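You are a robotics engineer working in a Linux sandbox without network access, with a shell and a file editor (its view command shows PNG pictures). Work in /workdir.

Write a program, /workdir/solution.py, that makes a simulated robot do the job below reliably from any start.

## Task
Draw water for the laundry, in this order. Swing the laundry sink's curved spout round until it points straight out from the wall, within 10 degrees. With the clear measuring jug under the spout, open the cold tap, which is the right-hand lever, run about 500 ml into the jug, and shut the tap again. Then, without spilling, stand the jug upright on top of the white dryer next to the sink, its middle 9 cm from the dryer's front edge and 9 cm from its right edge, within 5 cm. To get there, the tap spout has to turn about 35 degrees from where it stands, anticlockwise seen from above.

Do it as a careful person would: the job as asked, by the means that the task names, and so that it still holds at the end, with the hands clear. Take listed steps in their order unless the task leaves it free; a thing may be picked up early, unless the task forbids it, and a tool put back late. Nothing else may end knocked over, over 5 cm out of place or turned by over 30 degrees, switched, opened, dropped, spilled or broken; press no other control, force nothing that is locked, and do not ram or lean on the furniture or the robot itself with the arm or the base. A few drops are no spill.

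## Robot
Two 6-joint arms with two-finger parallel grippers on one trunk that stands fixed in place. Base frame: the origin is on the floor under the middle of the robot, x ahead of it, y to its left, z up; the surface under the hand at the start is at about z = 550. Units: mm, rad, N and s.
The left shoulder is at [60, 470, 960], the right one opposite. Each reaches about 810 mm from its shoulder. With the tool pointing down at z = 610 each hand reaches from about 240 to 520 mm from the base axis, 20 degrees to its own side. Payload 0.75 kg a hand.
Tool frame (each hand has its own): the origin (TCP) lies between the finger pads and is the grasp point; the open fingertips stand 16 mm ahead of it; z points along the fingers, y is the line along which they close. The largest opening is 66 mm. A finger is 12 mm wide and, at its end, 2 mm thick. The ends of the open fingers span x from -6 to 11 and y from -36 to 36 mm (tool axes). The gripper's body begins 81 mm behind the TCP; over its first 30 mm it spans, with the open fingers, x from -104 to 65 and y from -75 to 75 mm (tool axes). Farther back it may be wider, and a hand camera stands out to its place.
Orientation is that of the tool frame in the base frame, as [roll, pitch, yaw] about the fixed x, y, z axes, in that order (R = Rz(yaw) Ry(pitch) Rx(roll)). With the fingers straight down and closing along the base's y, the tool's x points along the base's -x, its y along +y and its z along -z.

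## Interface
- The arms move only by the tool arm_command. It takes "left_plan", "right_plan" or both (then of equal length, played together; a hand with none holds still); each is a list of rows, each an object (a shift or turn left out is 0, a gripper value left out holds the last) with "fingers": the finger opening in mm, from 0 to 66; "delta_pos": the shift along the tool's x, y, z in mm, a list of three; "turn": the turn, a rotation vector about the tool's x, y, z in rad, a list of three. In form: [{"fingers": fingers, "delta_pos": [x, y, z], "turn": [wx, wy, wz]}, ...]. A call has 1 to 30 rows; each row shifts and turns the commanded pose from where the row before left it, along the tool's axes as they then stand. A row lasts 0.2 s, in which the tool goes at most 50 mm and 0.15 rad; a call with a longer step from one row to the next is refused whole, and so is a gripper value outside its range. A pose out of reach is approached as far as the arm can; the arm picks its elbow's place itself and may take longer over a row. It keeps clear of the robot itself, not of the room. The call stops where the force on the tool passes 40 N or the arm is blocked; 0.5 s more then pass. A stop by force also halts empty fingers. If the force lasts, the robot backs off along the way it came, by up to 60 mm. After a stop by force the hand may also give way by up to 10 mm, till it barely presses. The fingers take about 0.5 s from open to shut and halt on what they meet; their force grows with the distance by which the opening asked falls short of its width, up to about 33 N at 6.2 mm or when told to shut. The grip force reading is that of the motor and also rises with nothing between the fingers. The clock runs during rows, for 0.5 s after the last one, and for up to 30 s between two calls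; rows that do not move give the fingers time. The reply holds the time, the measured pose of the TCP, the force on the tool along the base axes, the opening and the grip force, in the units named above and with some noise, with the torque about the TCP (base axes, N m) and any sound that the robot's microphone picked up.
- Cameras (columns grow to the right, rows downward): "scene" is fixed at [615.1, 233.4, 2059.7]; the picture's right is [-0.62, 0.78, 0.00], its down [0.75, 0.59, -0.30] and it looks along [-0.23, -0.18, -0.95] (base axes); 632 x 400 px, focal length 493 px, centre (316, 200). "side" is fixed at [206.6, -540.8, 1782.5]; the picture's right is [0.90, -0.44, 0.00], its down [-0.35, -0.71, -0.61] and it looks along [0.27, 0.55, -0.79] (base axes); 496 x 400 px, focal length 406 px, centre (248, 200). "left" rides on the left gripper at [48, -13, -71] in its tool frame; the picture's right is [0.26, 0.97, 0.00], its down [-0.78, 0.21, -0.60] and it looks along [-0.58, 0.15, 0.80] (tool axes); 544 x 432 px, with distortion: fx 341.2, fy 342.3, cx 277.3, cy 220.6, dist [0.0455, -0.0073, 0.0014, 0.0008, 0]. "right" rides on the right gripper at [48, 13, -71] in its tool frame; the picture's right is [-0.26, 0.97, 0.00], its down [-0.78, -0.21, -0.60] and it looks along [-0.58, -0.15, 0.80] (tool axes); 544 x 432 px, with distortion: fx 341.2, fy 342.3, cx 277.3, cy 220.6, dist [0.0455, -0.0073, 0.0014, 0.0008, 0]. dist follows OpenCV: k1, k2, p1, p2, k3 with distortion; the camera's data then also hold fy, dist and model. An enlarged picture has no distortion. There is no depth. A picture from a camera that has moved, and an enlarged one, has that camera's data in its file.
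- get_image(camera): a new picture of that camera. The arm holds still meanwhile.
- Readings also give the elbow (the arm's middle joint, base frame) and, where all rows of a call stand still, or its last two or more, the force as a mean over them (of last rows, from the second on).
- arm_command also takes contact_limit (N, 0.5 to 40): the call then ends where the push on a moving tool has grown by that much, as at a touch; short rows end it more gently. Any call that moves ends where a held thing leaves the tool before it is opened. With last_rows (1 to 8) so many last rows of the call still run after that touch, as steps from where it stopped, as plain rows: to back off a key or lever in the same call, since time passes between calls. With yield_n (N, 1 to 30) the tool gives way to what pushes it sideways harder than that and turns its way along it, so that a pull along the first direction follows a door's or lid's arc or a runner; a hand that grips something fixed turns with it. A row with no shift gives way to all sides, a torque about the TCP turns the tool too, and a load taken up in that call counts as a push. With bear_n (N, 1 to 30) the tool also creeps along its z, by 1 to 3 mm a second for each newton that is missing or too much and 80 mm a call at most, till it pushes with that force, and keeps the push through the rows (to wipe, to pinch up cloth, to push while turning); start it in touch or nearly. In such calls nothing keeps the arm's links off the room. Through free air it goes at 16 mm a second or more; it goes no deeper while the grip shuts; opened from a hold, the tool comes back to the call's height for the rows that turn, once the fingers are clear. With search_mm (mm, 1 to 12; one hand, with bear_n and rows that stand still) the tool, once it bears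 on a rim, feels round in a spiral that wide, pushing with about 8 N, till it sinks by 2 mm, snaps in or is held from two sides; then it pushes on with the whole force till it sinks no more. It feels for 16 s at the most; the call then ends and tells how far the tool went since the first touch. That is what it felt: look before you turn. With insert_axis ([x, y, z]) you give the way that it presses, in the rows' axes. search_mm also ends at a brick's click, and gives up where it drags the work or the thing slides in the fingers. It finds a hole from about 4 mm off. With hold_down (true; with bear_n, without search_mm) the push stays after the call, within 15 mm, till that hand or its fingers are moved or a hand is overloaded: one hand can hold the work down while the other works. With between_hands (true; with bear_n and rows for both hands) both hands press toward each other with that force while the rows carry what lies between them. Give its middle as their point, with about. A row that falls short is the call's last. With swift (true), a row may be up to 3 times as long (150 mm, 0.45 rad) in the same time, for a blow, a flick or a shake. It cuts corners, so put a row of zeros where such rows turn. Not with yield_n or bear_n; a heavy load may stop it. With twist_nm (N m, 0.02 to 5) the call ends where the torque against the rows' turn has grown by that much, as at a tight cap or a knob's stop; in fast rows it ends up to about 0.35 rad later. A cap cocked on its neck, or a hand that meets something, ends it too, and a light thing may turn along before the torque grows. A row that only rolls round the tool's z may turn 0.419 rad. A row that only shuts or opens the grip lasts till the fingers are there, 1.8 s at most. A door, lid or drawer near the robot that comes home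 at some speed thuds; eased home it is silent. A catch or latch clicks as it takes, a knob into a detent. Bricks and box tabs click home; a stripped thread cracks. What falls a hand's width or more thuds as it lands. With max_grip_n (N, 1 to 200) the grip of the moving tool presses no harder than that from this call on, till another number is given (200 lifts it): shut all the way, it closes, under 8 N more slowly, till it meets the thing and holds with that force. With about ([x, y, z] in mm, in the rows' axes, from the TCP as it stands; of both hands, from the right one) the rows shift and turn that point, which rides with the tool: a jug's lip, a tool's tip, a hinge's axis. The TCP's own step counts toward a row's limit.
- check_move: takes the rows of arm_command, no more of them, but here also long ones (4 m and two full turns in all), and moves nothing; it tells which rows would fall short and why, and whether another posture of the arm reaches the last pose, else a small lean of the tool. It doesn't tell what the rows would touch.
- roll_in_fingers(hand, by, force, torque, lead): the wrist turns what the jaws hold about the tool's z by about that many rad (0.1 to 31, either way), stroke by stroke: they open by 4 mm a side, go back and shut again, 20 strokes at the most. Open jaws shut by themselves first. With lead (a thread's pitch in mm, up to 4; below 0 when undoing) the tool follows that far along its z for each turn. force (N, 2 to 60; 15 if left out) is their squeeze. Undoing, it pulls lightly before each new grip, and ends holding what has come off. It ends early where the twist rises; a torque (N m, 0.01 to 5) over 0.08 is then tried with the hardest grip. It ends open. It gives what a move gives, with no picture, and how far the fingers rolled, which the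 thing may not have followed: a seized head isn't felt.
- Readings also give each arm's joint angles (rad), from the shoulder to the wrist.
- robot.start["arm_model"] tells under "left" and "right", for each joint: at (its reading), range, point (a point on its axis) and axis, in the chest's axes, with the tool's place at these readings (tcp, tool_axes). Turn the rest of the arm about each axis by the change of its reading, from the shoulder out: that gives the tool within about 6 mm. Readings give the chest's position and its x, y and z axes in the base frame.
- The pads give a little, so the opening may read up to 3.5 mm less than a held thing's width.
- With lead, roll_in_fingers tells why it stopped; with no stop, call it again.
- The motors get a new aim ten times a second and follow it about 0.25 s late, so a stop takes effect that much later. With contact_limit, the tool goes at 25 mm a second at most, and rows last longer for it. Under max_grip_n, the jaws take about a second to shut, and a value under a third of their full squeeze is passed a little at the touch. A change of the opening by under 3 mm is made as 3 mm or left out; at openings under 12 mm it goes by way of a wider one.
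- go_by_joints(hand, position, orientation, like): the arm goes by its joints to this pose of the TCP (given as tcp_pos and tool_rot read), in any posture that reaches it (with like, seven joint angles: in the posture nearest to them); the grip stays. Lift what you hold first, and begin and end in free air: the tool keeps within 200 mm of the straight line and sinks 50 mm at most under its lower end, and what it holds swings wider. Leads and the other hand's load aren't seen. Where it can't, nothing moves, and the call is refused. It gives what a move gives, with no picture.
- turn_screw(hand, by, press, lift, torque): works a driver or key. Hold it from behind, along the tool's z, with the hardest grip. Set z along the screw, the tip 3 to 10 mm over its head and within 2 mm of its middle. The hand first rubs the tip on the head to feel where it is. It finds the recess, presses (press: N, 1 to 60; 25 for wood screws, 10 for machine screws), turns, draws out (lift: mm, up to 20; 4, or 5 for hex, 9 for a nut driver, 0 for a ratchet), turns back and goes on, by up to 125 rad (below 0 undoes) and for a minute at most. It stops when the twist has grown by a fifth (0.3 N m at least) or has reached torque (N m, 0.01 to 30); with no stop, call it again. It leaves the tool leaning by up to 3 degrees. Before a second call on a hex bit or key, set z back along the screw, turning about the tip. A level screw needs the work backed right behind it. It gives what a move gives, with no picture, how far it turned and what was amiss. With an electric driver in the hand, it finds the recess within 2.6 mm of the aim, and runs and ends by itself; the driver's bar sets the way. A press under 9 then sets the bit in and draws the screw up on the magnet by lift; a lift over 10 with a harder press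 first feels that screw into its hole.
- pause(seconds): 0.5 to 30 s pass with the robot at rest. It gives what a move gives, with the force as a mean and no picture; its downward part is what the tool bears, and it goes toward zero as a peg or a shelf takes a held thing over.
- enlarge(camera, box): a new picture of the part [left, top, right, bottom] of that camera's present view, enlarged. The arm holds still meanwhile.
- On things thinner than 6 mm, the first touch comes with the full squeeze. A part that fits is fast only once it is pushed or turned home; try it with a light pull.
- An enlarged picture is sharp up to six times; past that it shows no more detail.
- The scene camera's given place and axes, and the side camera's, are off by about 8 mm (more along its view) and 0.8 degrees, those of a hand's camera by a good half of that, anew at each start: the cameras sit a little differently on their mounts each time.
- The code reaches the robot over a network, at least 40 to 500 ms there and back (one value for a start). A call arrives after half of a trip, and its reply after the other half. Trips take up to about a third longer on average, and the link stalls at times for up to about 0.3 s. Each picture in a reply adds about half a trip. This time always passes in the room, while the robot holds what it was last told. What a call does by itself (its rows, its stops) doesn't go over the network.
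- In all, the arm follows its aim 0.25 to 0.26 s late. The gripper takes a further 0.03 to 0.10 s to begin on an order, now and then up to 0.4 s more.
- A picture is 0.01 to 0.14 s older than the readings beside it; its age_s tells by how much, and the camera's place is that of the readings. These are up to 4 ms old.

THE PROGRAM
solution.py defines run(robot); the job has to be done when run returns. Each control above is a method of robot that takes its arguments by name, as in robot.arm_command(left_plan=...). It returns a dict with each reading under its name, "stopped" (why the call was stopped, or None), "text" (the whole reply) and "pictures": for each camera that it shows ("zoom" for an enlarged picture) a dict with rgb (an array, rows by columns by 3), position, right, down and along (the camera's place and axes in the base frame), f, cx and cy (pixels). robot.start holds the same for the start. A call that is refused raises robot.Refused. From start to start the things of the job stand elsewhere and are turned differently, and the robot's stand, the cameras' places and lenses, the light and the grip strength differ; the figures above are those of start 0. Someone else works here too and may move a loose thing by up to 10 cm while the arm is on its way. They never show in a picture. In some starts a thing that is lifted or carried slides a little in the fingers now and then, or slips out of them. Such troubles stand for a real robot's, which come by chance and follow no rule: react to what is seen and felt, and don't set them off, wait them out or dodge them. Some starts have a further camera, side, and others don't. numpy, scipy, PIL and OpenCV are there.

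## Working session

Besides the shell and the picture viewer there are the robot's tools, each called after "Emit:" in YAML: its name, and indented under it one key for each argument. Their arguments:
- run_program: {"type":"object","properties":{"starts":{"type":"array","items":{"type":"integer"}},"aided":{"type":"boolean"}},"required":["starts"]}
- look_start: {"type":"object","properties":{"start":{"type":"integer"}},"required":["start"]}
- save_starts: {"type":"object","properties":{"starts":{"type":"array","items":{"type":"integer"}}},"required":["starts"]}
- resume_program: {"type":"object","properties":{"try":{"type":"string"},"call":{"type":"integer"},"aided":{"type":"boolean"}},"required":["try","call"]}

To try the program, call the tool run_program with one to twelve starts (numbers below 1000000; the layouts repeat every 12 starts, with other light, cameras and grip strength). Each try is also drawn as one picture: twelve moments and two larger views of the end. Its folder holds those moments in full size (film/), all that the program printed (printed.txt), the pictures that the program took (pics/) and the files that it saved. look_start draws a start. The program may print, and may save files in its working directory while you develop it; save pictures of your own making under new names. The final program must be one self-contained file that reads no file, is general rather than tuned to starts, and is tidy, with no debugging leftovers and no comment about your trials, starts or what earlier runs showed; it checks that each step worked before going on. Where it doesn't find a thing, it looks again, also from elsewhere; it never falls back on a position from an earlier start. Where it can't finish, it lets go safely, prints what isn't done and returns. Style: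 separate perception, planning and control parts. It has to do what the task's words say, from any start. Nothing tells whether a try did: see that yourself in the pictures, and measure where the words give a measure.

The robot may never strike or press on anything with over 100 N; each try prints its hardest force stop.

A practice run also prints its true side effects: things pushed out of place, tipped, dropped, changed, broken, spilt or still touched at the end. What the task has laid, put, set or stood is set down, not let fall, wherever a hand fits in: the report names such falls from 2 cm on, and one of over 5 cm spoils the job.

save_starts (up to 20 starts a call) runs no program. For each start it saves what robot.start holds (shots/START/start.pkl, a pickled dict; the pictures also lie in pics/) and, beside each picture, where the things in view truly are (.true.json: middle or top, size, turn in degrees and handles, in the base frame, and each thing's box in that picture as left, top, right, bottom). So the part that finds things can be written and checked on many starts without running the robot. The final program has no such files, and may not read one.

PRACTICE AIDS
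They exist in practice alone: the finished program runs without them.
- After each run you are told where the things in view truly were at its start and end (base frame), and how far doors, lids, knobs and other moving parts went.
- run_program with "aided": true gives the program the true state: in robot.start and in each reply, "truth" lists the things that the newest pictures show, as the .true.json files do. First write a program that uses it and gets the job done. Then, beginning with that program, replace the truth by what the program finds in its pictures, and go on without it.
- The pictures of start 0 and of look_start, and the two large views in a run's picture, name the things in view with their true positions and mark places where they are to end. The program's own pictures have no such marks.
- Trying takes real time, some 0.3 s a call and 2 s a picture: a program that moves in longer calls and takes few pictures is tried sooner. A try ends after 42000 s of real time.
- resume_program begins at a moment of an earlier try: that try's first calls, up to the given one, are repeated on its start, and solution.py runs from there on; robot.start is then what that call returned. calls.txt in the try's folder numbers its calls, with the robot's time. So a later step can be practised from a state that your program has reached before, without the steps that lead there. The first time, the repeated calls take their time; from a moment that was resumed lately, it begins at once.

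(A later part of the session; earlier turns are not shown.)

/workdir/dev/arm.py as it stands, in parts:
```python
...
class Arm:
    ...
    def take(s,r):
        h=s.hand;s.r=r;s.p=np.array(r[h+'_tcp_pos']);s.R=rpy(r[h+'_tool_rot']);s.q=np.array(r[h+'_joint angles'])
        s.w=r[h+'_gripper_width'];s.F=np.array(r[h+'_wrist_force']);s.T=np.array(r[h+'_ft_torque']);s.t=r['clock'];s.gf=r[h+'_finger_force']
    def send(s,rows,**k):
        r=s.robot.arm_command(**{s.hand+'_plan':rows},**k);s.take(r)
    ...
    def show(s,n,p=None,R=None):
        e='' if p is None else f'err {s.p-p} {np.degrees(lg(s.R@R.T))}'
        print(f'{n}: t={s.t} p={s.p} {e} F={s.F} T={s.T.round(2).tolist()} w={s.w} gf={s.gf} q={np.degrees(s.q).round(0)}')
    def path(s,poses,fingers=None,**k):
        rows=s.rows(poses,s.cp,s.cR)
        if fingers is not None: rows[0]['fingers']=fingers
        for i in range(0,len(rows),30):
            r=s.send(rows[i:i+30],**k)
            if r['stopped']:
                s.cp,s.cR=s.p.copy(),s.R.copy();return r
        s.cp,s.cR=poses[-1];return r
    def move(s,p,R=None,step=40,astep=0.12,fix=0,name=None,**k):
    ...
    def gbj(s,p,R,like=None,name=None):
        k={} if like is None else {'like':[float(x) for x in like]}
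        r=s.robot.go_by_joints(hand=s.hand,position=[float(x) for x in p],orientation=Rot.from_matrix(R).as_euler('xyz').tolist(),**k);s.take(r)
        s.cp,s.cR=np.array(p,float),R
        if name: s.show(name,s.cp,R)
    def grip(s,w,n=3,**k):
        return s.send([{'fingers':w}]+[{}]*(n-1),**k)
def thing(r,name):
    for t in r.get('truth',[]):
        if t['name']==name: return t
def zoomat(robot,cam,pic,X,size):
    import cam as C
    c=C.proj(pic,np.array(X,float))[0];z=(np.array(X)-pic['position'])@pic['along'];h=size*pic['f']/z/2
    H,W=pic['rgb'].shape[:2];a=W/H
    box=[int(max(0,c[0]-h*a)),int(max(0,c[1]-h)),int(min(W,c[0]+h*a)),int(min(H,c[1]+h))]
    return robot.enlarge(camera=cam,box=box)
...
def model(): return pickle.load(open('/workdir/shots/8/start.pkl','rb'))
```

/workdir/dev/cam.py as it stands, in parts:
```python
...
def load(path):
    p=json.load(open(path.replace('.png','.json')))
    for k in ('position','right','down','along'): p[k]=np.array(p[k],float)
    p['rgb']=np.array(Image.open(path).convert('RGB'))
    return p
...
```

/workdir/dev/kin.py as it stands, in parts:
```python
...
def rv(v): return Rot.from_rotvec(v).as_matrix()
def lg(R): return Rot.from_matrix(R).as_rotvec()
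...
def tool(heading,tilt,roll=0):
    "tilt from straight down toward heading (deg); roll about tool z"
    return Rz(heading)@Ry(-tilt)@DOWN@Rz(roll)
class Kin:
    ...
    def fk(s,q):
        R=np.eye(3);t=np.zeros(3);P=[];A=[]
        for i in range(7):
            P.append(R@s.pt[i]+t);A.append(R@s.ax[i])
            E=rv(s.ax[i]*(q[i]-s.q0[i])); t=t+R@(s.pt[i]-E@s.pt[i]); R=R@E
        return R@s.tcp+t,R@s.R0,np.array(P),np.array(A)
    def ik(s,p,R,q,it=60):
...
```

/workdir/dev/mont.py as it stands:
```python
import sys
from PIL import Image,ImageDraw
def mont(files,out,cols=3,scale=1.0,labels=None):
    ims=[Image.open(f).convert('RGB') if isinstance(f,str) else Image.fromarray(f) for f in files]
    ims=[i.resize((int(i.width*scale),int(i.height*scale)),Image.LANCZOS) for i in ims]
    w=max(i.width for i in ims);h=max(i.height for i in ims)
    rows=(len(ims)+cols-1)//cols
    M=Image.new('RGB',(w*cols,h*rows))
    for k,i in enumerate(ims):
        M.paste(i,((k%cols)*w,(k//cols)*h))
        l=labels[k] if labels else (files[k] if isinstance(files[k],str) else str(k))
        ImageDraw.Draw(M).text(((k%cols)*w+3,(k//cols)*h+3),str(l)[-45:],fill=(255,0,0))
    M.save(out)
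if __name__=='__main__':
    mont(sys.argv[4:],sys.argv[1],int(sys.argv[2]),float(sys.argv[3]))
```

Emit:
resume_program:
  try: "007_start8"
  call: 81
  aided: true

```text
start 8: the program ran to its end; ended at 115 s after 45 calls; force stops 3, the hardest at 40 N; side effects: none; picture: runs/008_start8/film.png
truly, at the start (base frame, mm): tap spout middle [733.0, -225.0, 1130.0], turned to -35.0 degrees (shut 0.0, open 60.0); measuring jug middle [615.0, -270.0, 622.0], turned 180.0 degrees; tumble dryer top top [535.0, 410.0, 850.0], turned -90.0 degrees; hand towel middle [552.0, 548.0, 861.0], its own corners [[401.0, 650.0, 853.0], [399.0, 643.0, 859.0], [397.0, 635.0, 864.0], [415.0, 649.0, 870.0]], 26% lying open; tumble dryer program dial middle [236.0, 415.0, 776.0], turned to 0.0 degrees (shut 0.0, open 315.0); tumble dryer water tank middle [318.0, 598.0, 768.0], slid to 0.0 (shut 0.0, open 200.0)
truly, at the end (base frame, mm): tap spout middle [719.0, -274.0, 1130.0], turned to 2.6 degrees (shut 0.0, open 60.0); measuring jug middle [451.0, 113.0, 924.0], turned -157.0 degrees; tumble dryer top top [535.0, 410.0, 850.0], turned -90.0 degrees; hand towel middle [552.0, 249.0, 861.0], its own corners [[401.0, 350.0, 853.0], [399.0, 343.0, 859.0], [397.0, 335.0, 864.0], [415.0, 350.0, 870.0]], 26% lying open; tumble dryer program dial middle [236.0, 415.0, 776.0], turned to 0.0 degrees (shut 0.0, open 315.0); tumble dryer power button middle [244.0, 260.0, 760.0], slid to -0.0 (shut 0.0, open 2.0); hand towel middle [552.0, 548.0, 861.0], its own corners [[401.0, 650.0, 853.0], [399.0, 643.0, 859.0], [397.0, 635.0, 864.0], [415.0, 649.0, 870.0]], 26% lying open; plug middle [814.0, -50.0, 873.0], turned -90.0 degrees; tumble dryer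 water tank middle [318.0, 598.0, 768.0], slid to 0.0 (shut 0.0, open 200.0); hot tap middle [797.0, -206.0, 931.0], turned to 0.0 degrees (shut 0.0, open 85.0)
truly, parts that move: tap spout turns from 0 (shut) to 60 (open) degrees: -35 at the start, -35 to 2.6 on the way, 2.6 at the end; tumble dryer program dial turns from 0 (shut) to 315 (open) degrees: 0 at the start, 0 to 0 on the way, 0 at the end; tumble dryer water tank slides from 0 (shut) to 200 (open) mm: 0 at the start, 0 to 0 on the way, 0 at the end; cold tap turns from 0 (shut) to 85 (open) degrees: 0 at the start, 0 to 42.8 on the way, -0 at the end; hot tap turns from 0 (shut) to 85 (open) degrees: 0 at the start, 0 to 0 on the way, 0 at the end; tumble dryer power button slides from 0 (shut) to 2 (open) mm: -0 at the start, -0 to -0 on the way, -0 at the end
N (the readings are from after the stop); the commanded pose is now the measured one
up1: t=90.6 p=[ 622.1 -325.6  680.7] err [  36.3    4.4 -149.3] [-2.3  4.9  0.7] F=[-13.7  -4.5   8.2] T=[-0.13, 0.03, 0.18] w=10.5 gf=31.1 q=[ 13.  58.   0.  96.  -6. -29.   6.]
    up1 [579.0, -294.0, 623.0] -173.0 0 [549.0, 696.0]
up2: t=96.4 p=[ 529.1 -311.1 1000.3] err [ -2.6  -4.6 -29.7] [-1.1  2.2 -0.2] F=[  4.6   3.8 -10. ] T=[-0.42, -0.17, -0.28] w=6.2 gf=30.9 q=[  16.    2.    0.  118. -113.   -7.  112.]
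    up2 [509.0, -272.0, 924.0] 180.0 19 [822.0, 1025.0]
a35: t=99.1 p=[ 568.8 -185.2 1025.5] err [-4.2 -6.2 -9.5] [-1.2  0.3  0.2] F=[-17.8  -7.5 -10.3] T=[-0.07, -0.33, -0.13] w=6.2 gf=31.1 q=[  28.   14.    0.   97. -164.  -10.  165.]
    c [546.0, -150.0, 947.0] -172.0 21 [844.0, 1049.0]
a50: t=102.5 p=[ 524.1   -9.4 1018.7] err [ -1.1  -6.9 -11.3] [-1.9 -0.1  0.5] F=[-17.7 -15.9  -8.6] T=[-0.12, -0.39, -0.02] w=6.2 gf=31.3 q=[  44.   28.    0.   77. -174.  -17.  175.]
    c [492.0, 18.0, 939.0] -156.0 20 [836.0, 1042.0]
a62: t=104.0 p=[ 502.8   26.5 1012.9] err [  61.5 -101.7   -7.1] [-3.  -1.7 -7.4] F=[-17.1 -19.4  -9.7] T=[0.09, -0.34, -0.04] w=6.2 gf=30.8 q=[  48.   30.    0.   73. -175.  -18.  175.]
    c [471.0, 49.0, 932.0] -151.0 21 [827.0, 1037.0]
a67.3: t=105.8 p=[ 468.2   85.4 1011. ] err [ 73.8 -99.4   1. ] [-2.2 -2.5 -7.4] F=[-14.  -21.9  -5.9] T=[0.01, -0.18, 0.03] w=5.9 gf=30.8 q=[  53.   36.    0.   65. -177.  -20.  176.]
    c [434.0, 107.0, 930.0] -147.0 21 [826.0, 1034.0]
z865: t=107.5 p=[ 470.2   87.7 1008.1] err [ 76.  -97.1  13.1] [-1.2 -3.  -7.2] F=[2.8 2.7 7.1] T=[-0.9, 0.43, 0.16] w=5.5 gf=30.6 q=[  53.   36.    0.   66. -176.  -18.  176.]
    d [435.0, 112.0, 929.0] -148.0 21 [828.0, 1031.0]
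z855: t=108.7 p=[ 473.    86.4 1006.2] err [ 78.8 -98.4  21.2] [-0.5 -3.5 -7.5] F=[4.2 2.5 9.7] T=[-0.86, 0.42, 0.24] w=5.5 gf=30.6 q=[  53.   36.    0.   67. -175.  -16.  175.]
    d [436.0, 113.0, 929.0] -149.0 20 [831.0, 1028.0]
z848: t=109.9 p=[ 475.6   84.9 1004.6] err [ 81.4 -99.9  26.6] [-0.2 -4.1 -7.5] F=[ 2.8 -0.2 11.7] T=[-0.9, 0.41, 0.21] w=5.1 gf=30.7 q=[  53.   36.    0.   67. -175.  -15.  174.]
    d [438.0, 112.0, 929.0] -149.0 19 [832.0, 1027.0]
    rel [454.0, 115.0, 924.0] -156.0 7 [841.0, 1007.0]
off: t=114.5 p=[ 467.    89.3 1019.4] err [ 72.8 -95.5 -28.6] [-2.6 -1.2 -6.9] F=[ 0.1  0.6 -5.3] T=[-0.01, -0.1, -0.02] w=49.9 gf=0.0 q=[  54.   36.    0.   62. -176.  -23.  176.]
    off [451.0, 113.0, 924.0] -157.0 8 [839.0, 1008.0]
```

```bash
cd /workdir; head -14 runs/008_start8/printed.txt | cut -c1-200; python3 dev/mont.py dev/m.png 4 0.9 $(ls runs/008_start8/pics/*{zoom,right}.png | sort | tail -10 | sed -n '1,10p' | sed '7d;10d')
```

```text
above: t=75.3 p=[ 536.7 -344.2  910.7] err [-3.3  0.8 10.7] [-0.5 -1.7 -0. ] F=[-12.1  -4.6   0.3] T=[0.06, -0.21, 0.09] w=59.7 gf=0.0 q=[ 15.  12.   0. 118. -11.   3.  11.]
pre: t=77.7 p=[ 655.7 -318.7  750.2] err [1.4 1.3 0.2] [ 0.  -0.1  0.1] F=[-12.5  -3.6   8.5] T=[-0.14, 0.27, 0.05] w=59.7 gf=0.1 q=[ 13.  52.   0.  94.  -7. -26.   8.]
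at: t=80.1 p=[ 655.4 -318.1  681. ] err [1.1 1.9 1. ] [ 0.3 -0.5 -0.1] F=[-10.1  -2.   11.4] T=[-0.12, 0.41, -0.04] w=59.7 gf=0.4 q=[ 13.  63.   0.  88.  -5. -32.   7.]
    at [615.0, -270.0, 622.0] 180.0 0 [550.0, 695.0]
grip: t=82.4 p=[ 654.8 -314.7  680.4]  F=[-15.1  -3.6  11.8] T=[-0.16, 0.19, -0.01] w=10.9 gf=30.7 q=[ 14.  63.   0.  87.  -6. -32.   6.]
    grip [611.0, -284.0, 623.0] -171.0 0 [550.0, 695.0]
lift: t=84.3 p=[ 640.9 -320.1  681.1] err [-11.6   1.2 -27.4] [-1.3  2.4  0.5] F=[ 13.5   4.8 -24.9] T=[-0.08, -0.59, -0.09] w=10.5 gf=31.1 q=[ 13.  61.   0.  91.  -6. -29.   6.]
    lift [598.0, -290.0, 623.0] -172.0 1 [550.0, 696.0]
STOP stopped in row 4 (right hand): the force on the tool passed its limit at 40 N (the readings are from after the stop); the commanded pose is now the measured one
up1: t=90.6 p=[ 622.1 -325.6  680.7] err [  36.3    4.4 -149.3] [-2.3  4.9  0.7] F=[-13.7  -4.5   8.2] T=[-0.13, 0.03, 0.18] w=10.5 gf=31.1 q=[ 13.  58.   0.  96.  -6. -29.   6.]
    up1 [579.0, -294.0, 623.0] -173.0 0 [549.0, 696.0]
up2: t=96.4 p=[ 529.1 -311.1 1000.3] err [ -2.6  -4.6 -29.7] [-1.1  2.2 -0.2] F=[  4.6   3.8 -10. ] T=[-0.42, -0.17, -0.28] w=6.2 gf=30.9 q=[  16.    2.    0.  118. -113.   -7.  112.]
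    up2 [509.0, -272.0, 924.0] 180.0 19 [822.0, 1025.0]
a35: t=99.1 p=[ 568.8 -185.2 1025.5] err [-4.2 -6.2 -9.5] [-1.2  0.3  0.2] F=[-17.8  -7.5 -10.3] T=[-0.07, -0.33, -0.13] w=6.2 gf=31.1 q=[  28.   14.    0.   97. -164.  -10.  165.]
```

View /workdir/dev/m.png

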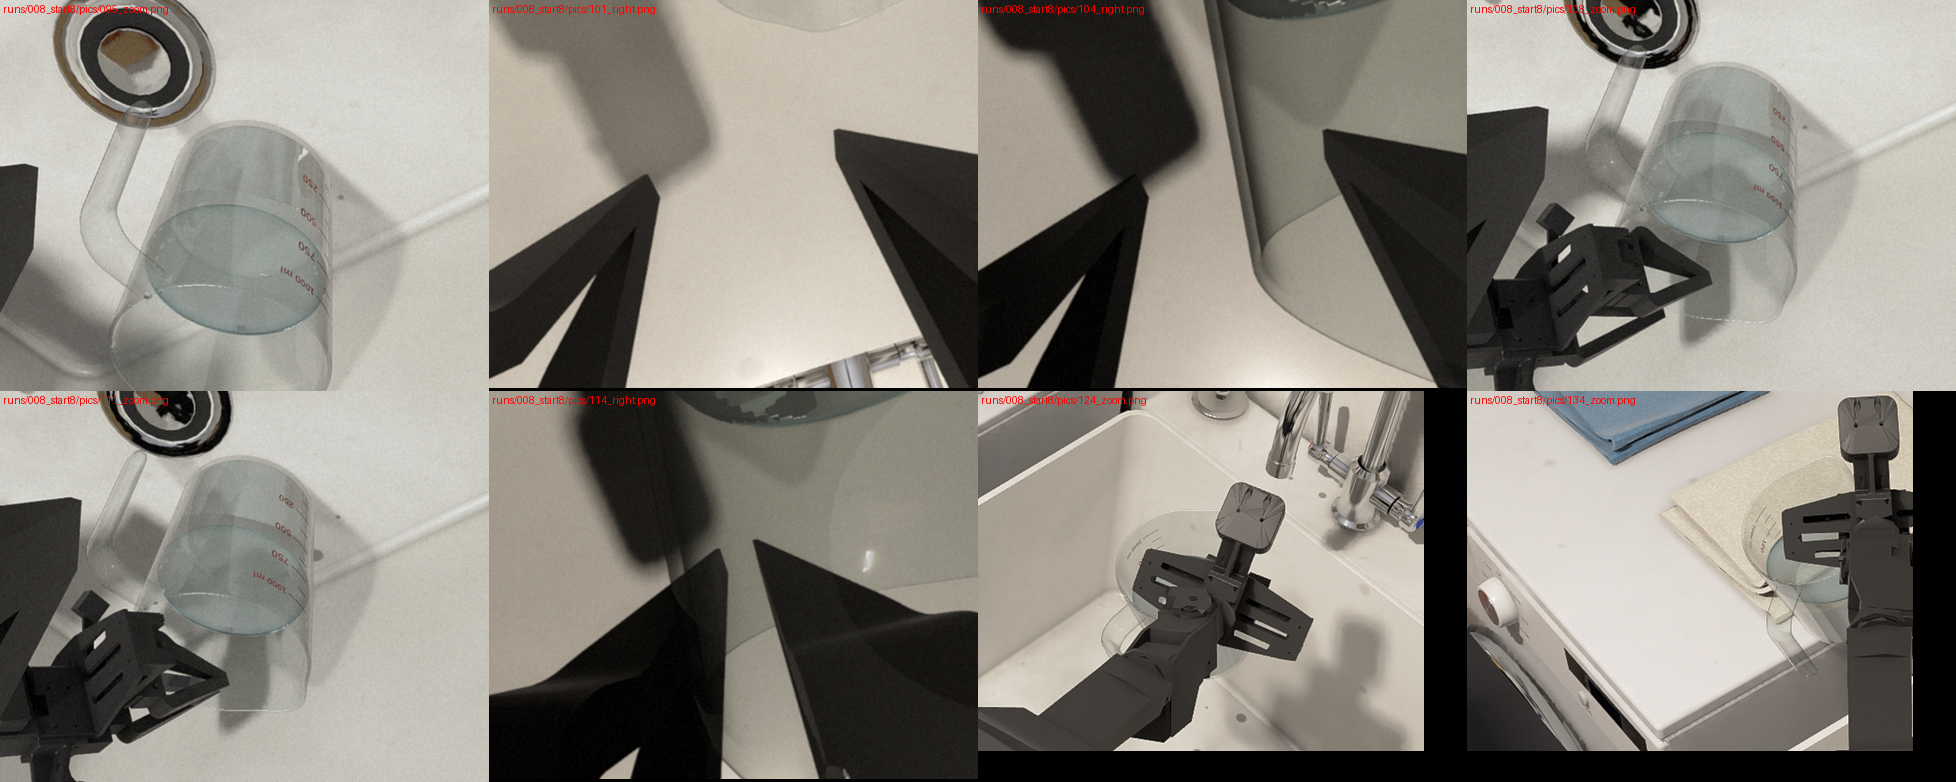

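```bash
cd /workdir; python3 - <<'E'
s=open('dev/arm.py').read()
s=s.replace("s.t=r['clock'];s.gf=r[h+'_finger_force']","s.t=r['clock'];s.gf=r[h+'_finger_force']\n        with open('log.pkl','ab') as f: pickle.dump((h,s.t,s.q,s.p,s.R,s.F,s.T,s.w),f)")
open('dev/arm.py','w').write(s)
E
cat > solution.py <<'E'
import sys; sys.path.insert(0,'/workdir/dev')
from arm import *
TILT=float(open('/workdir/dev/tilt.txt').read().split()[0]);RR,ZZ=map(float,open('/workdir/dev/tilt.txt').read().split()[1:3])
def run(robot):
    M=model();robot.start=robot.pause(seconds=0.5)
    A=Arm(robot,'right',M);L=Arm(robot,'left',M);S=M['pictures']
    J=np.array([628.5,-270,550.])
    def st(n):
        t=thing(robot.get_image(camera='side'),'measuring jug');print('   ',n,t['centre'],t['yaw'],t['tilt'],t['foot_top_z'])
    def inplane(p,tilt): return tool(np.degrees(np.arctan2(p[1]+470,p[0]-60)),tilt)
    p=J+[-RR,4,ZZ];R=tool(8,TILT)
    q=np.array([500,-330,900.]);A.gbj(q,inplane(q,TILT),like=[0.3,0.2,0,2,0,0,0],name='above');A.grip(50)
    A.gbj(p-R[:,2]*50+[0,0,10],R,like=[0.3,1,0,2,0,-0.3,0],name='pre');robot.get_image(camera='right')
    A.move(p,R,step=8,fix=1,name='at');robot.get_image(camera='right');st('at')
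    lp=robot.get_image(camera='left')['pictures']['left'];zoomat(robot,'left',lp,J+[-40,0,100],260)
    A.grip(0,max_grip_n=200);A.show('grip');st('grip');zoomat(robot,'left',lp,J+[-40,0,100],260)
    for i in range(8):
        A.move(A.cp+[0,0,10],step=4,name='lift');st('lift')
    robot.get_image(camera='right');zoomat(robot,'left',lp,J+[-40,0,130],260)
    A.take(robot.pause(seconds=10));st('wait')
    for i in range(3):
        A.move(A.cp+[0,0,-20],step=10);A.move(A.cp+[0,0,20],step=10,name='shake');st('shake')
E
echo "45 68 105" > dev/tilt.txt
```

```text
(no output)
```

Emit:
resume_program:
  try: "007_start8"
  call: 81
  aided: true

```text
start 8: the program ran to its end; ended at 114 s after 43 calls; force stops 0; side effects: measuring jug is still touched; picture: runs/009_start8/film.png
truly, at the start (base frame, mm): tap spout middle [733.0, -225.0, 1130.0], turned to -35.0 degrees (shut 0.0, open 60.0); measuring jug middle [615.0, -270.0, 622.0], turned 180.0 degrees; tumble dryer top top [535.0, 410.0, 850.0], turned -90.0 degrees; hand towel middle [552.0, 548.0, 861.0], its own corners [[401.0, 650.0, 853.0], [399.0, 643.0, 859.0], [397.0, 635.0, 864.0], [415.0, 649.0, 870.0]], 26% lying open; tumble dryer program dial middle [236.0, 415.0, 776.0], turned to 0.0 degrees (shut 0.0, open 315.0); tumble dryer water tank middle [318.0, 598.0, 768.0], slid to 0.0 (shut 0.0, open 200.0)
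truly, at the end (base frame, mm): tap spout middle [719.0, -274.0, 1130.0], turned to 2.6 degrees (shut 0.0, open 60.0); measuring jug middle [601.0, -276.0, 658.0], turned -172.0 degrees; tumble dryer top top [535.0, 410.0, 850.0], turned -90.0 degrees; hand towel middle [552.0, 248.0, 861.0], its own corners [[401.0, 350.0, 853.0], [399.0, 343.0, 859.0], [396.0, 335.0, 864.0], [415.0, 349.0, 870.0]], 26% lying open; cold tap middle [797.0, -334.0, 931.0], turned to -0.0 degrees (shut 0.0, open 85.0); hot tap middle [797.0, -206.0, 931.0], turned to 0.0 degrees (shut 0.0, open 85.0); plug middle [814.0, -50.0, 873.0], turned -90.0 degrees
truly, parts that move: tap spout turns from 0 (shut) to 60 (open) degrees: -35 at the start, -35 to 2.6 on the way, 2.6 at the end; tumble dryer program dial turns from 0 (shut) to 315 (open) degrees: 0 at the start, 0 to 0 on the way, 0 at the end; tumble dryer water tank slides from 0 (shut) to 200 (open) mm: 0 at the start, 0 to 0 on the way, 0 at the end; cold tap turns from 0 (shut) to 85 (open) degrees: -0 at the start, -0 to -0 on the way, -0 at the end; hot tap turns from 0 (shut) to 85 (open) degrees: 0 at the start, 0 to 0 on the way, 0 at the end
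 q=[ 27.  58.   0.  99.  36. -23. -18.]
    lift [617.0, -273.0, 623.0] -174.0 0 [550.0, 696.0]
lift: t=87.8 p=[ 555.3 -270.4  653.7] err [-11.7  -6.2 -26. ] [-0.7  2.4 -0.7] F=[ 10.1   4.7 -17.3] T=[0.17, -0.49, -0.12] w=14.4 gf=29.2 q=[ 27.  57.   0. 100.  37. -23. -20.]
    lift [612.0, -274.0, 623.0] -173.0 1 [549.0, 697.0]
lift: t=89.1 p=[ 553.5 -271.5  659.5] err [-13.5  -7.3 -30.2] [-1.3  2.8 -0.3] F=[ 10.7   4.9 -20.5] T=[0.01, -0.36, -0.03] w=14.4 gf=29.6 q=[ 27.  56.   0. 101.  38. -22. -22.]
    lift [608.0, -275.0, 626.0] -172.0 3 [548.0, 704.0]
lift: t=90.5 p=[ 551.1 -272.6  665.7] err [-15.9  -8.4 -34. ] [-1.5  3.4 -0.2] F=[ 11.    4.6 -22.5] T=[-0.03, -0.24, -0.07] w=14.4 gf=28.7 q=[ 27.  54.   0. 102.  39. -21. -23.]
    lift [604.0, -276.0, 629.0] -172.0 6 [546.0, 711.0]
lift: t=91.9 p=[ 548.1 -273.5  668.4] err [-18.9  -9.3 -41.3] [-1.9  4.2 -0.1] F=[ 11.7   5.2 -25.4] T=[-0.19, 0.05, -0.02] w=14.4 gf=28.9 q=[ 27.  53.   0. 102.  41. -20. -25.]
    lift [600.0, -277.0, 630.0] -172.0 7 [545.0, 715.0]
lift: t=93.3 p=[ 548.5 -273.5  678.6] err [-18.5  -9.3 -41.1] [-1.9  4.2 -0.1] F=[ 11.    4.8 -25.3] T=[-0.17, 0.07, -0.01] w=14.4 gf=29.0 q=[ 27.  52.   0. 103.  43. -19. -27.]
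    lift [600.0, -277.0, 639.0] -172.0 8 [555.0, 724.0]
lift: t=94.7 p=[ 549.  -272.5  688.2] err [-18.   -8.3 -41.5] [-1.9  4.2 -0. ] F=[ 11.7   6.5 -25.2] T=[-0.17, 0.1, -0.06] w=14.4 gf=29.0 q=[ 27.  50.   0. 104.  45. -19. -29.]
    lift [600.0, -276.0, 649.0] -172.0 8 [564.0, 734.0]
lift: t=96.0 p=[ 550.2 -272.7  698.8] err [-16.8  -8.5 -40.9] [-1.9  4.1 -0.1] F=[ 12.9   6.1 -24.6] T=[-0.18, 0.08, -0.09] w=14.4 gf=29.2 q=[ 27.  48.   0. 104.  47. -18. -32.]
    lift [601.0, -276.0, 660.0] -172.0 8 [575.0, 745.0]
    wait [601.0, -276.0, 662.0] -172.0 8 [577.0, 747.0]
shake: t=109.4 p=[ 549.3 -272.5  698. ] err [-17.7  -8.3 -41.7] [-1.9  4.2  0. ] F=[ 11.3   5.5 -25.3] T=[-0.18, 0.08, -0.1] w=14.4 gf=29.2 q=[ 27.  48.   0. 104.  47. -18. -32.]
    shake [600.0, -276.0, 659.0] -172.0 8 [573.0, 744.0]
shake: t=111.6 p=[ 549.1 -272.7  698. ] err [-17.9  -8.5 -41.7] [-2.   4.2  0. ] F=[ 12.2   5.5 -25.7] T=[-0.18, 0.03, -0.05] w=14.4 gf=29.7 q=[ 27.  48.   0. 104.  47. -18. -32.]
    shake [600.0, -276.0, 659.0] -172.0 8 [574.0, 744.0]
shake: t=113.8 p=[ 549.5 -272.5  697.7] err [-17.5  -8.3 -42. ] [-2.   4.2  0. ] F=[ 12.5   6.1 -25.7] T=[-0.17, 0.06, -0.07] w=14.4 gf=29.1 q=[ 27.  48.   0. 104.  47. -18. -32.]
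    shake [601.0, -276.0, 658.0] -172.0 8 [573.0, 744.0]
```

```bash
cd /workdir; head -8 runs/009_start8/printed.txt | cut -c1-200; python3 dev/mont.py dev/m.png 3 0.9 $(ls runs/009_start8/pics/*{zoom,right}.png | sort | tail -6)
```

```text
above: t=75.4 p=[ 500.  -331.5  899.5] err [ 0.  -1.5 -0.5] [-0.4 -0.2 -0.4] F=[0.5 2.9 3.8] T=[-0.18, 0.13, 0.01] w=39.8 gf=0.1 q=[ 18.   8.   0. 125. -25.   1.  25.]
pre: t=79.4 p=[ 520.9 -274.6  695.2] err [-4.6 -3.7 -5.2] [-0.4  1.2 -0.1] F=[-8.7 -6.6  8.8] T=[0.04, 0.3, 0.12] w=49.5 gf=0.0 q=[ 29.  47.   0. 111.  36. -25. -18.]
at: t=82.8 p=[ 559.6 -265.9  652.8] err [-0.9  0.1 -2.2] [-0.   0.1  0.3] F=[-8.4 -3.4 10. ] T=[0.03, 0.34, 0.01] w=49.5 gf=0.1 q=[ 27.  58.   0.  99.  34. -24. -19.]
    at [615.0, -270.0, 622.0] 180.0 0 [550.0, 695.0]
grip: t=84.8 p=[ 560.6 -266.9  653.1]  F=[-10.   -3.2   9.9] T=[0.3, 0.07, -0.07] w=14.4 gf=29.4 q=[ 27.  58.   0.  99.  35. -24. -18.]
    grip [617.0, -272.0, 623.0] -173.0 1 [550.0, 697.0]
lift: t=86.4 p=[ 560.2 -267.8  652.6] err [ -6.8  -3.6 -17.1] [ 0.2  1.3 -1.2] F=[ 10.5   4.6 -13.1] T=[0.41, -0.48, -0.14] w=14.4 gf=29.1 q=[ 27.  58.   0.  99.  36. -23. -18.]
    lift [617.0, -273.0, 623.0] -174.0 0 [550.0, 696.0]
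```

View /workdir/dev/m.png

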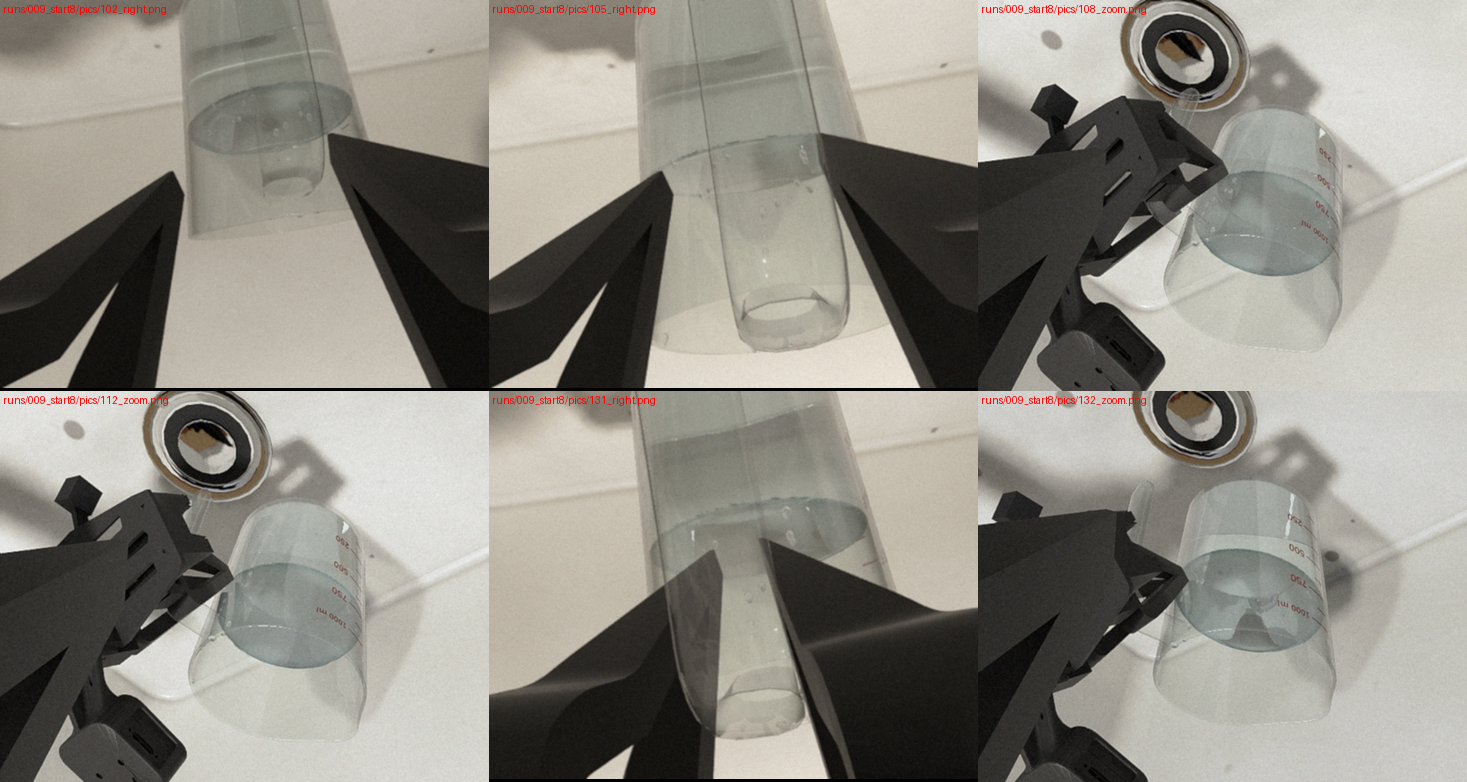

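```bash
cd /workdir; cat > solution.py <<'E'
import sys; sys.path.insert(0,'/workdir/dev')
from arm import *
def run(robot):
    A=Arm(robot,'right');rng=np.random.default_rng(0);L=[]
    for p,h,t in (([400,-300,1100],20,10),([500,-330,1000],15,30),([480,-330,800],15,15),([400,-100,1080],45,45)):
        p=np.array(p,float);R=tool(h,t);A.move(p,R)
        for i in range(12):
            A.move(p+rng.uniform(-35,35,3),rv(rng.uniform(-.15,.15,3))@R,step=15,astep=.06)
            L.append((A.cp,A.cR,A.q,A.p,A.R,A.F,A.T))
        A.move([420,-300,1050],tool(20,15))
    pickle.dump((robot.start['arm_model'],L),open('id.pkl','wb'))
E
cat > dev/ident.py <<'E'
import sys,glob; sys.path.insert(0,'dev')
from arm import *
np.set_printoptions(precision=2)
for f in sorted(glob.glob('runs/*/id.pkl')):
    m,L=pickle.load(open(f,'rb'));K=Kin({'arm_model':m,'chest position':[0,0,960]},'right');D=[];T=[];E=[]
    for cp,cR,q,p,R,F,Tq in L:
        pp,RR,P,Ax=K.fk(q);E.append(np.r_[p-pp,np.degrees(lg(R@RR.T))])
        qc,e=K.ik(cp-(p-pp),cR,q);J=np.r_[np.cross(Ax,pp-P).T/1000,Ax.T]
        D.append(qc-q);T.append(-J.T@np.r_[F,Tq])
    D=np.array(D);T=np.array(T);print(f,'fk err',np.abs(E).max(0))
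    for j in (0,1,3,4,5,6):
        k,b=np.polyfit(D[:,j],T[:,j],1);print(j,'k %.1f b %.2f resid %.2f'%(k,b,np.std(T[:,j]-k*D[:,j]-b)),'tau pct',np.percentile(T[:,j],[5,25,75,95]),'dq deg',np.degrees(np.percentile(D[:,j],[5,25,75,95])))
E
```

```text
(no output)
```

Emit:
run_program:
  starts: [1,8,22]

```text
start 1: the program ran to its end; ended at 86 s after 56 calls; force stops 0; side effects: none; picture: runs/010_start1/film.png
truly, at the start (base frame, mm): tap spout middle [733.0, -175.0, 1130.0], turned to -35.0 degrees (shut 0.0, open 60.0); measuring jug middle [596.0, -230.0, 622.0], turned 1.0 degrees; tumble dryer top top [535.0, 460.0, 850.0], turned -90.0 degrees; tumble dryer program dial middle [236.0, 465.0, 776.0], turned to 0.0 degrees (shut 0.0, open 315.0); hand towel middle [552.0, 598.0, 861.0], its own corners [[401.0, 700.0, 853.0], [399.0, 693.0, 859.0], [397.0, 685.0, 864.0], [415.0, 699.0, 870.0]], 26% lying open; lint roller middle [614.0, 320.0, 1446.0], turned -96.0 degrees
truly, at the end (base frame, mm): tap spout middle [733.0, -175.0, 1130.0], turned to -35.0 degrees (shut 0.0, open 60.0); measuring jug middle [596.0, -230.0, 622.0], turned 1.0 degrees; tumble dryer top top [535.0, 460.0, 850.0], turned -90.0 degrees; cold tap middle [797.0, -284.0, 931.0], turned to 0.0 degrees (shut 0.0, open 85.0); hot tap middle [797.0, -156.0, 931.0], turned to 0.0 degrees (shut 0.0, open 85.0); tumble dryer program dial middle [236.0, 465.0, 776.0], turned to 0.0 degrees (shut 0.0, open 315.0); hand towel middle [552.0, 598.0, 861.0], its own corners [[401.0, 700.0, 853.0], [399.0, 693.0, 859.0], [397.0, 685.0, 864.0], [415.0, 699.0, 870.0]], 26% lying open; lint roller middle [614.0, 320.0, 1446.0], turned -96.0 degrees
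truly, parts that move: tap spout turns from 0 (shut) to 60 (open) degrees: -35 at the start, -35 to -35 on the way, -35 at the end; tumble dryer program dial turns from 0 (shut) to 315 (open) degrees: 0 at the start, 0 to 0 on the way, 0 at the end; cold tap turns from 0 (shut) to 85 (open) degrees: 0 at the start, 0 to 0 on the way, 0 at the end; hot tap turns from 0 (shut) to 85 (open) degrees: 0 at the start, 0 to 0 on the way, 0 at the end

start 8: the program ran to its end; ended at 87 s after 56 calls; force stops 0; side effects: none; picture: runs/010_start8/film.png
truly, at the start (base frame, mm): tap spout middle [733.0, -225.0, 1130.0], turned to -35.0 degrees (shut 0.0, open 60.0); measuring jug middle [615.0, -270.0, 622.0], turned 180.0 degrees; tumble dryer top top [535.0, 410.0, 850.0], turned -90.0 degrees; hand towel middle [552.0, 548.0, 861.0], its own corners [[401.0, 650.0, 853.0], [399.0, 643.0, 859.0], [397.0, 635.0, 864.0], [415.0, 649.0, 870.0]], 26% lying open; tumble dryer program dial middle [236.0, 415.0, 776.0], turned to 0.0 degrees (shut 0.0, open 315.0); tumble dryer water tank middle [318.0, 598.0, 768.0], slid to 0.0 (shut 0.0, open 200.0)
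truly, at the end (base frame, mm): tap spout middle [733.0, -225.0, 1130.0], turned to -35.0 degrees (shut 0.0, open 60.0); measuring jug middle [615.0, -270.0, 622.0], turned 180.0 degrees; tumble dryer top top [535.0, 410.0, 850.0], turned -90.0 degrees; cold tap middle [797.0, -334.0, 931.0], turned to 0.0 degrees (shut 0.0, open 85.0); hot tap middle [797.0, -206.0, 931.0], turned to 0.0 degrees (shut 0.0, open 85.0); hand towel middle [552.0, 548.0, 861.0], its own corners [[401.0, 650.0, 853.0], [399.0, 643.0, 859.0], [397.0, 635.0, 864.0], [415.0, 649.0, 870.0]], 26% lying open; tumble dryer program dial middle [236.0, 415.0, 776.0], turned to 0.0 degrees (shut 0.0, open 315.0); tumble dryer water tank middle [318.0, 598.0, 768.0], slid to 0.0 (shut 0.0, open 200.0)
truly, parts that move: tap spout turns from 0 (shut) to 60 (open) degrees: -35 at the start, -35 to -35 on the way, -35 at the end; tumble dryer program dial turns from 0 (shut) to 315 (open) degrees: 0 at the start, 0 to 0 on the way, 0 at the end; tumble dryer water tank slides from 0 (shut) to 200 (open) mm: 0 at the start, 0 to 0 on the way, 0 at the end; cold tap turns from 0 (shut) to 85 (open) degrees: 0 at the start, 0 to 0 on the way, 0 at the end; hot tap turns from 0 (shut) to 85 (open) degrees: 0 at the start, 0 to 0 on the way, 0 at the end

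start 22: the program ran to its end; ended at 88 s after 56 calls; force stops 0; side effects: none; picture: runs/010_start22/film.png
truly, at the start (base frame, mm): tap spout middle [733.0, -275.0, 1130.0], turned to -35.0 degrees (shut 0.0, open 60.0); measuring jug middle [593.0, -353.0, 622.0], turned -90.0 degrees; tumble dryer top top [535.0, 360.0, 850.0], turned -90.0 degrees; hand towel middle [552.0, 498.0, 861.0], its own corners [[401.0, 600.0, 853.0], [399.0, 593.0, 859.0], [396.0, 585.0, 864.0], [415.0, 599.0, 870.0]], 26% lying open; tumble dryer water tank middle [318.0, 548.0, 768.0], slid to 0.0 (shut 0.0, open 200.0); tumble dryer program dial middle [236.0, 365.0, 776.0], turned to 0.0 degrees (shut 0.0, open 315.0)
truly, at the end (base frame, mm): tap spout middle [733.0, -275.0, 1130.0], turned to -35.0 degrees (shut 0.0, open 60.0); measuring jug middle [593.0, -353.0, 622.0], turned -90.0 degrees; tumble dryer top top [535.0, 360.0, 850.0], turned -90.0 degrees; hand towel middle [552.0, 498.0, 861.0], its own corners [[401.0, 600.0, 853.0], [399.0, 593.0, 859.0], [396.0, 585.0, 864.0], [415.0, 599.0, 870.0]], 26% lying open; hot tap middle [797.0, -256.0, 931.0], turned to 0.0 degrees (shut 0.0, open 85.0); tumble dryer water tank middle [318.0, 548.0, 768.0], slid to 0.0 (shut 0.0, open 200.0); tumble dryer program dial middle [236.0, 365.0, 776.0], turned to 0.0 degrees (shut 0.0, open 315.0); cold tap middle [797.0, -384.0, 931.0], turned to 0.0 degrees (shut 0.0, open 85.0)
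truly, parts that move: tap spout turns from 0 (shut) to 60 (open) degrees: -35 at the start, -35 to -35 on the way, -35 at the end; tumble dryer water tank slides from 0 (shut) to 200 (open) mm: 0 at the start, 0 to 0 on the way, 0 at the end; tumble dryer program dial turns from 0 (shut) to 315 (open) degrees: 0 at the start, 0 to 0 on the way, 0 at the end; hot tap turns from 0 (shut) to 85 (open) degrees: 0 at the start, 0 to 0 on the way, 0 at the end; cold tap turns from 0 (shut) to 85 (open) degrees: 0 at the start, 0 to 0 on the way, 0 at the end
```

```bash
cd /workdir; python3 dev/ident.py
```

```text
runs/010_start1/id.pkl fk err [0.54 0.57 0.99 0.14 0.17 0.13]
0 k 16.2 b -0.06 resid 0.47 tau pct [-0.87 -0.33  0.32  0.61] dq deg [-0.36 -0.07  0.19  0.38]
1 k 1.7 b -0.59 resid 1.55 tau pct [-2.16 -1.46  0.05  3.01] dq deg [-1.77 -1.35  0.52  0.78]
3 k 368.8 b 0.58 resid 1.75 tau pct [-5.74 -5.28  4.2   5.18] dq deg [-1.06 -0.87  0.52  0.65]
4 k 1.1 b 0.03 resid 0.17 tau pct [-0.31 -0.08  0.15  0.28] dq deg [-1.67 -0.95 -0.35 -0.07]
5 k -187.1 b -0.49 resid 2.01 tau pct [-3.22 -2.84  2.31  3.13] dq deg [-0.71 -0.38  0.32  0.63]
6 k 0.8 b -0.01 resid 0.04 tau pct [-0.06 -0.03  0.03  0.06] dq deg [-0.35 -0.06  0.74  1.39]
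runs/010_start22/id.pkl fk err [0.61 0.67 0.86 0.11 0.14 0.17]
0 k 95.2 b -0.04 resid 0.38 tau pct [-0.94 -0.42  0.38  0.67] dq deg [-0.3  -0.19  0.14  0.25]
1 k -0.1 b -0.56 resid 1.47 tau pct [-2.15 -1.45  0.17  2.72] dq deg [-1.66 -1.42  0.43  0.6 ]
3 k 396.0 b 0.46 resid 1.42 tau pct [-5.5  -5.18  4.03  4.84] dq deg [-0.98 -0.69  0.47  0.58]
4 k 2.1 b 0.03 resid 0.21 tau pct [-0.3  -0.12  0.16  0.33] dq deg [-1.01 -0.48  0.11  0.46]
5 k -228.0 b -0.82 resid 1.88 tau pct [-2.99 -2.83  2.23  2.98] dq deg [-0.63 -0.44  0.2   0.51]
6 k -1.3 b 0.01 resid 0.06 tau pct [-0.07 -0.03  0.05  0.1 ] dq deg [-0.38 -0.21  0.35  1.15]
runs/010_start8/id.pkl fk err [0.71 0.62 0.66 0.11 0.13 0.12]
0 k 76.2 b -0.14 resid 0.43 tau pct [-1.05 -0.4   0.29  0.52] dq deg [-0.28 -0.11  0.16  0.31]
1 k 7.5 b -0.52 resid 1.38 tau pct [-1.83 -1.32 -0.09  2.77] dq deg [-1.69 -1.39  0.61  0.71]
3 k 415.0 b 0.66 resid 1.40 tau pct [-5.35 -4.82  4.08  4.87] dq deg [-0.98 -0.67  0.39  0.6 ]
4 k 2.4 b 0.01 resid 0.18 tau pct [-0.31 -0.12  0.12  0.25] dq deg [-1.31 -0.45  0.04  0.58]
5 k -222.8 b -0.99 resid 1.89 tau pct [-2.99 -2.68  2.36  3.  ] dq deg [-0.72 -0.4   0.11  0.47]
6 k -1.3 b 0.01 resid 0.05 tau pct [-0.07 -0.04  0.05  0.08] dq deg [-0.52 -0.16  0.3   1.34]
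```

```bash
cd /workdir; cat > dev/ident.py <<'E'
import sys,glob; sys.path.insert(0,'dev')
from arm import *
np.set_printoptions(precision=2)
for f in sorted(glob.glob('runs/*/id.pkl')):
    m,L=pickle.load(open(f,'rb'));K=Kin({'arm_model':m,'chest position':[0,0,960]},'right');D=[];T=[];V=[];ql=L[0][2]
    for cp,cR,q,p,R,F,Tq in L:
        pp,RR,P,Ax=K.fk(q)
        qc,e=K.ik(cp-(p-pp),cR,q);J=np.r_[np.cross(Ax,P[5]-P).T/1000,Ax.T]
        D.append(qc-q);T.append(-J.T@np.r_[F,Tq]);V.append(np.sign(q-ql)*(np.abs(q-ql)>.015));ql=q
    D=np.array(D);T=np.array(T);V=np.array(V);print(f)
    for j in (0,1,3,4,5,6):
        k,b=np.polyfit(D[:,j],T[:,j],1);u=V[:,j]>0;d=V[:,j]<0;g=np.degrees(D[:,j])
        print(j,'k %.1f b %.2f resid %.2f'%(k,b,np.std(T[:,j]-k*D[:,j]-b)),'tau +%.2f -%.2f'%(np.median(T[u,j]),np.median(T[d,j])),'lag+ %.2f(%.2f) lag- %.2f(%.2f)'%(g[u].mean(),g[u].std(),g[d].mean(),g[d].std()))
    if 'start8' in f:
        for i in range(0,48,3): print(V[i].astype(int),np.degrees(D[i]),T[i],np.degrees(L[i][2]).round(0))
E
python3 dev/ident.py
```

```text
runs/010_start1/id.pkl
0 k 29.2 b -0.03 resid 0.28 tau +0.25 --0.25 lag+ 0.20(0.17) lag- -0.07(0.21)
1 k 135.0 b 0.42 resid 0.62 tau +1.79 --3.13 lag+ 0.52(0.24) lag- -1.36(0.62)
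3 k 154.4 b 0.17 resid 0.68 tau +1.72 --2.24 lag+ 0.42(0.33) lag- -0.80(0.27)
4 k 0.7 b 0.01 resid 0.07 tau +0.07 --0.07 lag+ -0.61(0.63) lag- -0.90(0.55)
5 k 36.2 b -0.01 resid 0.23 tau +0.35 --0.39 lag+ 0.37(0.26) lag- -0.35(0.31)
6 k 0.8 b -0.01 resid 0.04 tau +0.00 -0.01 lag+ 0.70(0.51) lag- 0.19(0.64)
runs/010_start22/id.pkl
0 k 87.3 b 0.01 resid 0.22 tau +0.30 --0.34 lag+ 0.13(0.11) lag- -0.18(0.13)
1 k 133.2 b 0.65 resid 0.38 tau +1.66 --2.89 lag+ 0.42(0.16) lag- -1.36(0.49)
3 k 166.8 b 0.16 resid 0.62 tau +1.69 --2.15 lag+ 0.42(0.30) lag- -0.74(0.23)
4 k 5.0 b 0.02 resid 0.08 tau +0.09 --0.08 lag+ 0.03(0.42) lag- -0.42(0.45)
5 k 37.7 b 0.07 resid 0.16 tau +0.31 --0.31 lag+ 0.27(0.21) lag- -0.39(0.24)
6 k -1.3 b 0.01 resid 0.06 tau +-0.02 -0.03 lag+ 0.40(0.47) lag- -0.01(0.41)
runs/010_start8/id.pkl
0 k 72.7 b -0.09 resid 0.24 tau +0.26 --0.36 lag+ 0.17(0.12) lag- -0.12(0.13)
1 k 135.6 b 0.42 resid 0.41 tau +1.75 --3.26 lag+ 0.57(0.11) lag- -1.37(0.54)
3 k 169.5 b 0.19 resid 0.53 tau +1.58 --1.98 lag+ 0.38(0.28) lag- -0.70(0.18)
4 k 3.0 b 0.01 resid 0.08 tau +0.08 --0.08 lag+ -0.04(0.59) lag- -0.54(0.58)
5 k 36.2 b 0.05 resid 0.18 tau +0.29 --0.34 lag+ 0.19(0.19) lag- -0.44(0.27)
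6 k -1.3 b 0.01 resid 0.05 tau +-0.04 -0.04 lag+ 0.50(0.59) lag- -0.04(0.58)
[0 0 0 0 0 0 0] [-0.04  0.78  0.   -0.73 -0.31  0.5  -0.22] [-0.2   1.26  0.   -1.63 -0.09  0.31 -0.03] [27.  2.  0. 86. -5. 90. -1.]
[ 1 -1  0  1 -1 -1  1] [ 0.17 -1.35  0.    0.5  -0.11 -0.36  0.05] [ 0.24 -3.12  0.    1.45 -0.05 -0.34  0.02] [30. -1.  0. 91. -5. 87.  7.]
[ 1  1  0 -1 -1  1  1] [ 0.25  0.57  0.   -0.62 -0.18  0.22  0.1 ] [ 0.31  1.51  0.   -1.81 -0.1   0.27  0.06] [32.  3.  0. 74. -4. 96. 14.]
[-1 -1  0  1  1 -1 -1] [-0.18 -1.38  0.    0.64  0.24 -0.65 -0.31] [-0.31 -2.62  0.    1.85  0.08 -0.3  -0.03] [24. -9.  0. 95.  0. 79. 12.]
[-1  1  0  1  1 -1 -1] [ 0.33  0.34  0.   -0.65 -0.41  0.1   0.13] [ 0.14  1.51  0.   -2.08  0.11  0.31  0.04] [ 21.   5.   0. 100.   1.  48.  -3.]
[-1  1  0 -1  1  1 -1] [-0.09  0.63  0.   -1.03 -0.2   0.52  0.14] [ 0.03  1.78  0.   -1.91  0.05  0.29  0.05] [ 16.  14.   0.  93.  14.  50. -11.]
[ 1 -1  0  0 -1  1  1] [ 0.3  -1.47  0.    0.12 -0.64  0.26  0.53] [ 0.26 -3.45  0.    0.89 -0.07  0.29 -0.02] [ 27.   4.   0. 101. -17.  56.  26.]
[-1  1  0 -1  1  0 -1] [-0.08  0.41  0.   -0.52 -0.45 -0.13 -0.07] [-0.38  1.48  0.   -2.35  0.08  0.06  0.04] [ 16.   9.   0. 100.  -3.  44.   1.]
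[ 1  1  0  1  1 -1 -1] [-0.03  0.63  0.    0.45  0.89 -0.68 -1.1 ] [ 0.01  1.97  0.    1.71  0.06 -0.38  0.05] [ 20.  29.   0. 112.  13.  22. -11.]
[ 1  0  0  1  1 -1 -1] [ 0.15 -1.76  0.    0.38  0.03 -0.39  0.06] [ 0.02 -3.59  0.    1.4   0.14 -0.35  0.12] [ 25.  25.   0. 109. -10.  31.  11.]
[-1  1  0  1 -1 -1  1] [-0.06  0.54  0.    0.16 -1.38 -0.33  1.37] [-0.33  2.02  0.    1.49 -0.08 -0.34 -0.05] [ 14.  31.   0. 103.   6.  33.   0.]
[ 1  1  0 -1 -1  1  1] [ 0.18  0.64  0.   -0.81 -0.59  0.41  0.61] [ 0.36  1.83  0.   -1.96 -0.08  0.25 -0.05] [ 20.  33.   0.  98. -10.  39.  17.]
[ 1 -1  0 -1  1  1  1] [-0.06  0.63  0.   -0.69  0.05 -0.11  0.65] [-0.29  1.75  0.   -2.31  0.14  0.31  0.14] [45.  4.  0. 86.  3. 47.  8.]
[ 1 -1  0  1  1 -1 -1] [ 0.12 -1.4   0.    0.51  1.16 -0.7  -0.6 ] [ 0.31 -2.98  0.    1.82  0.09 -0.33  0.07] [ 47.  -1.   0. 106.  13.  28. -14.]
[-1  1  0 -1  1  1 -1] [-0.29  0.67  0.   -1.02  0.4   0.49 -0.37] [-0.42  1.67  0.   -2.03  0.1   0.28  0.06] [48. 10.  0. 82. -5. 49. 13.]
[-1  1  0 -1  1 -1 -1] [-0.28  0.58  0.   -0.53  0.68 -0.39 -0.38] [-0.53  1.91  0.   -1.94  0.08  0.21  0.08] [ 44.   8.   0.  92.  18.  39. -17.]
```

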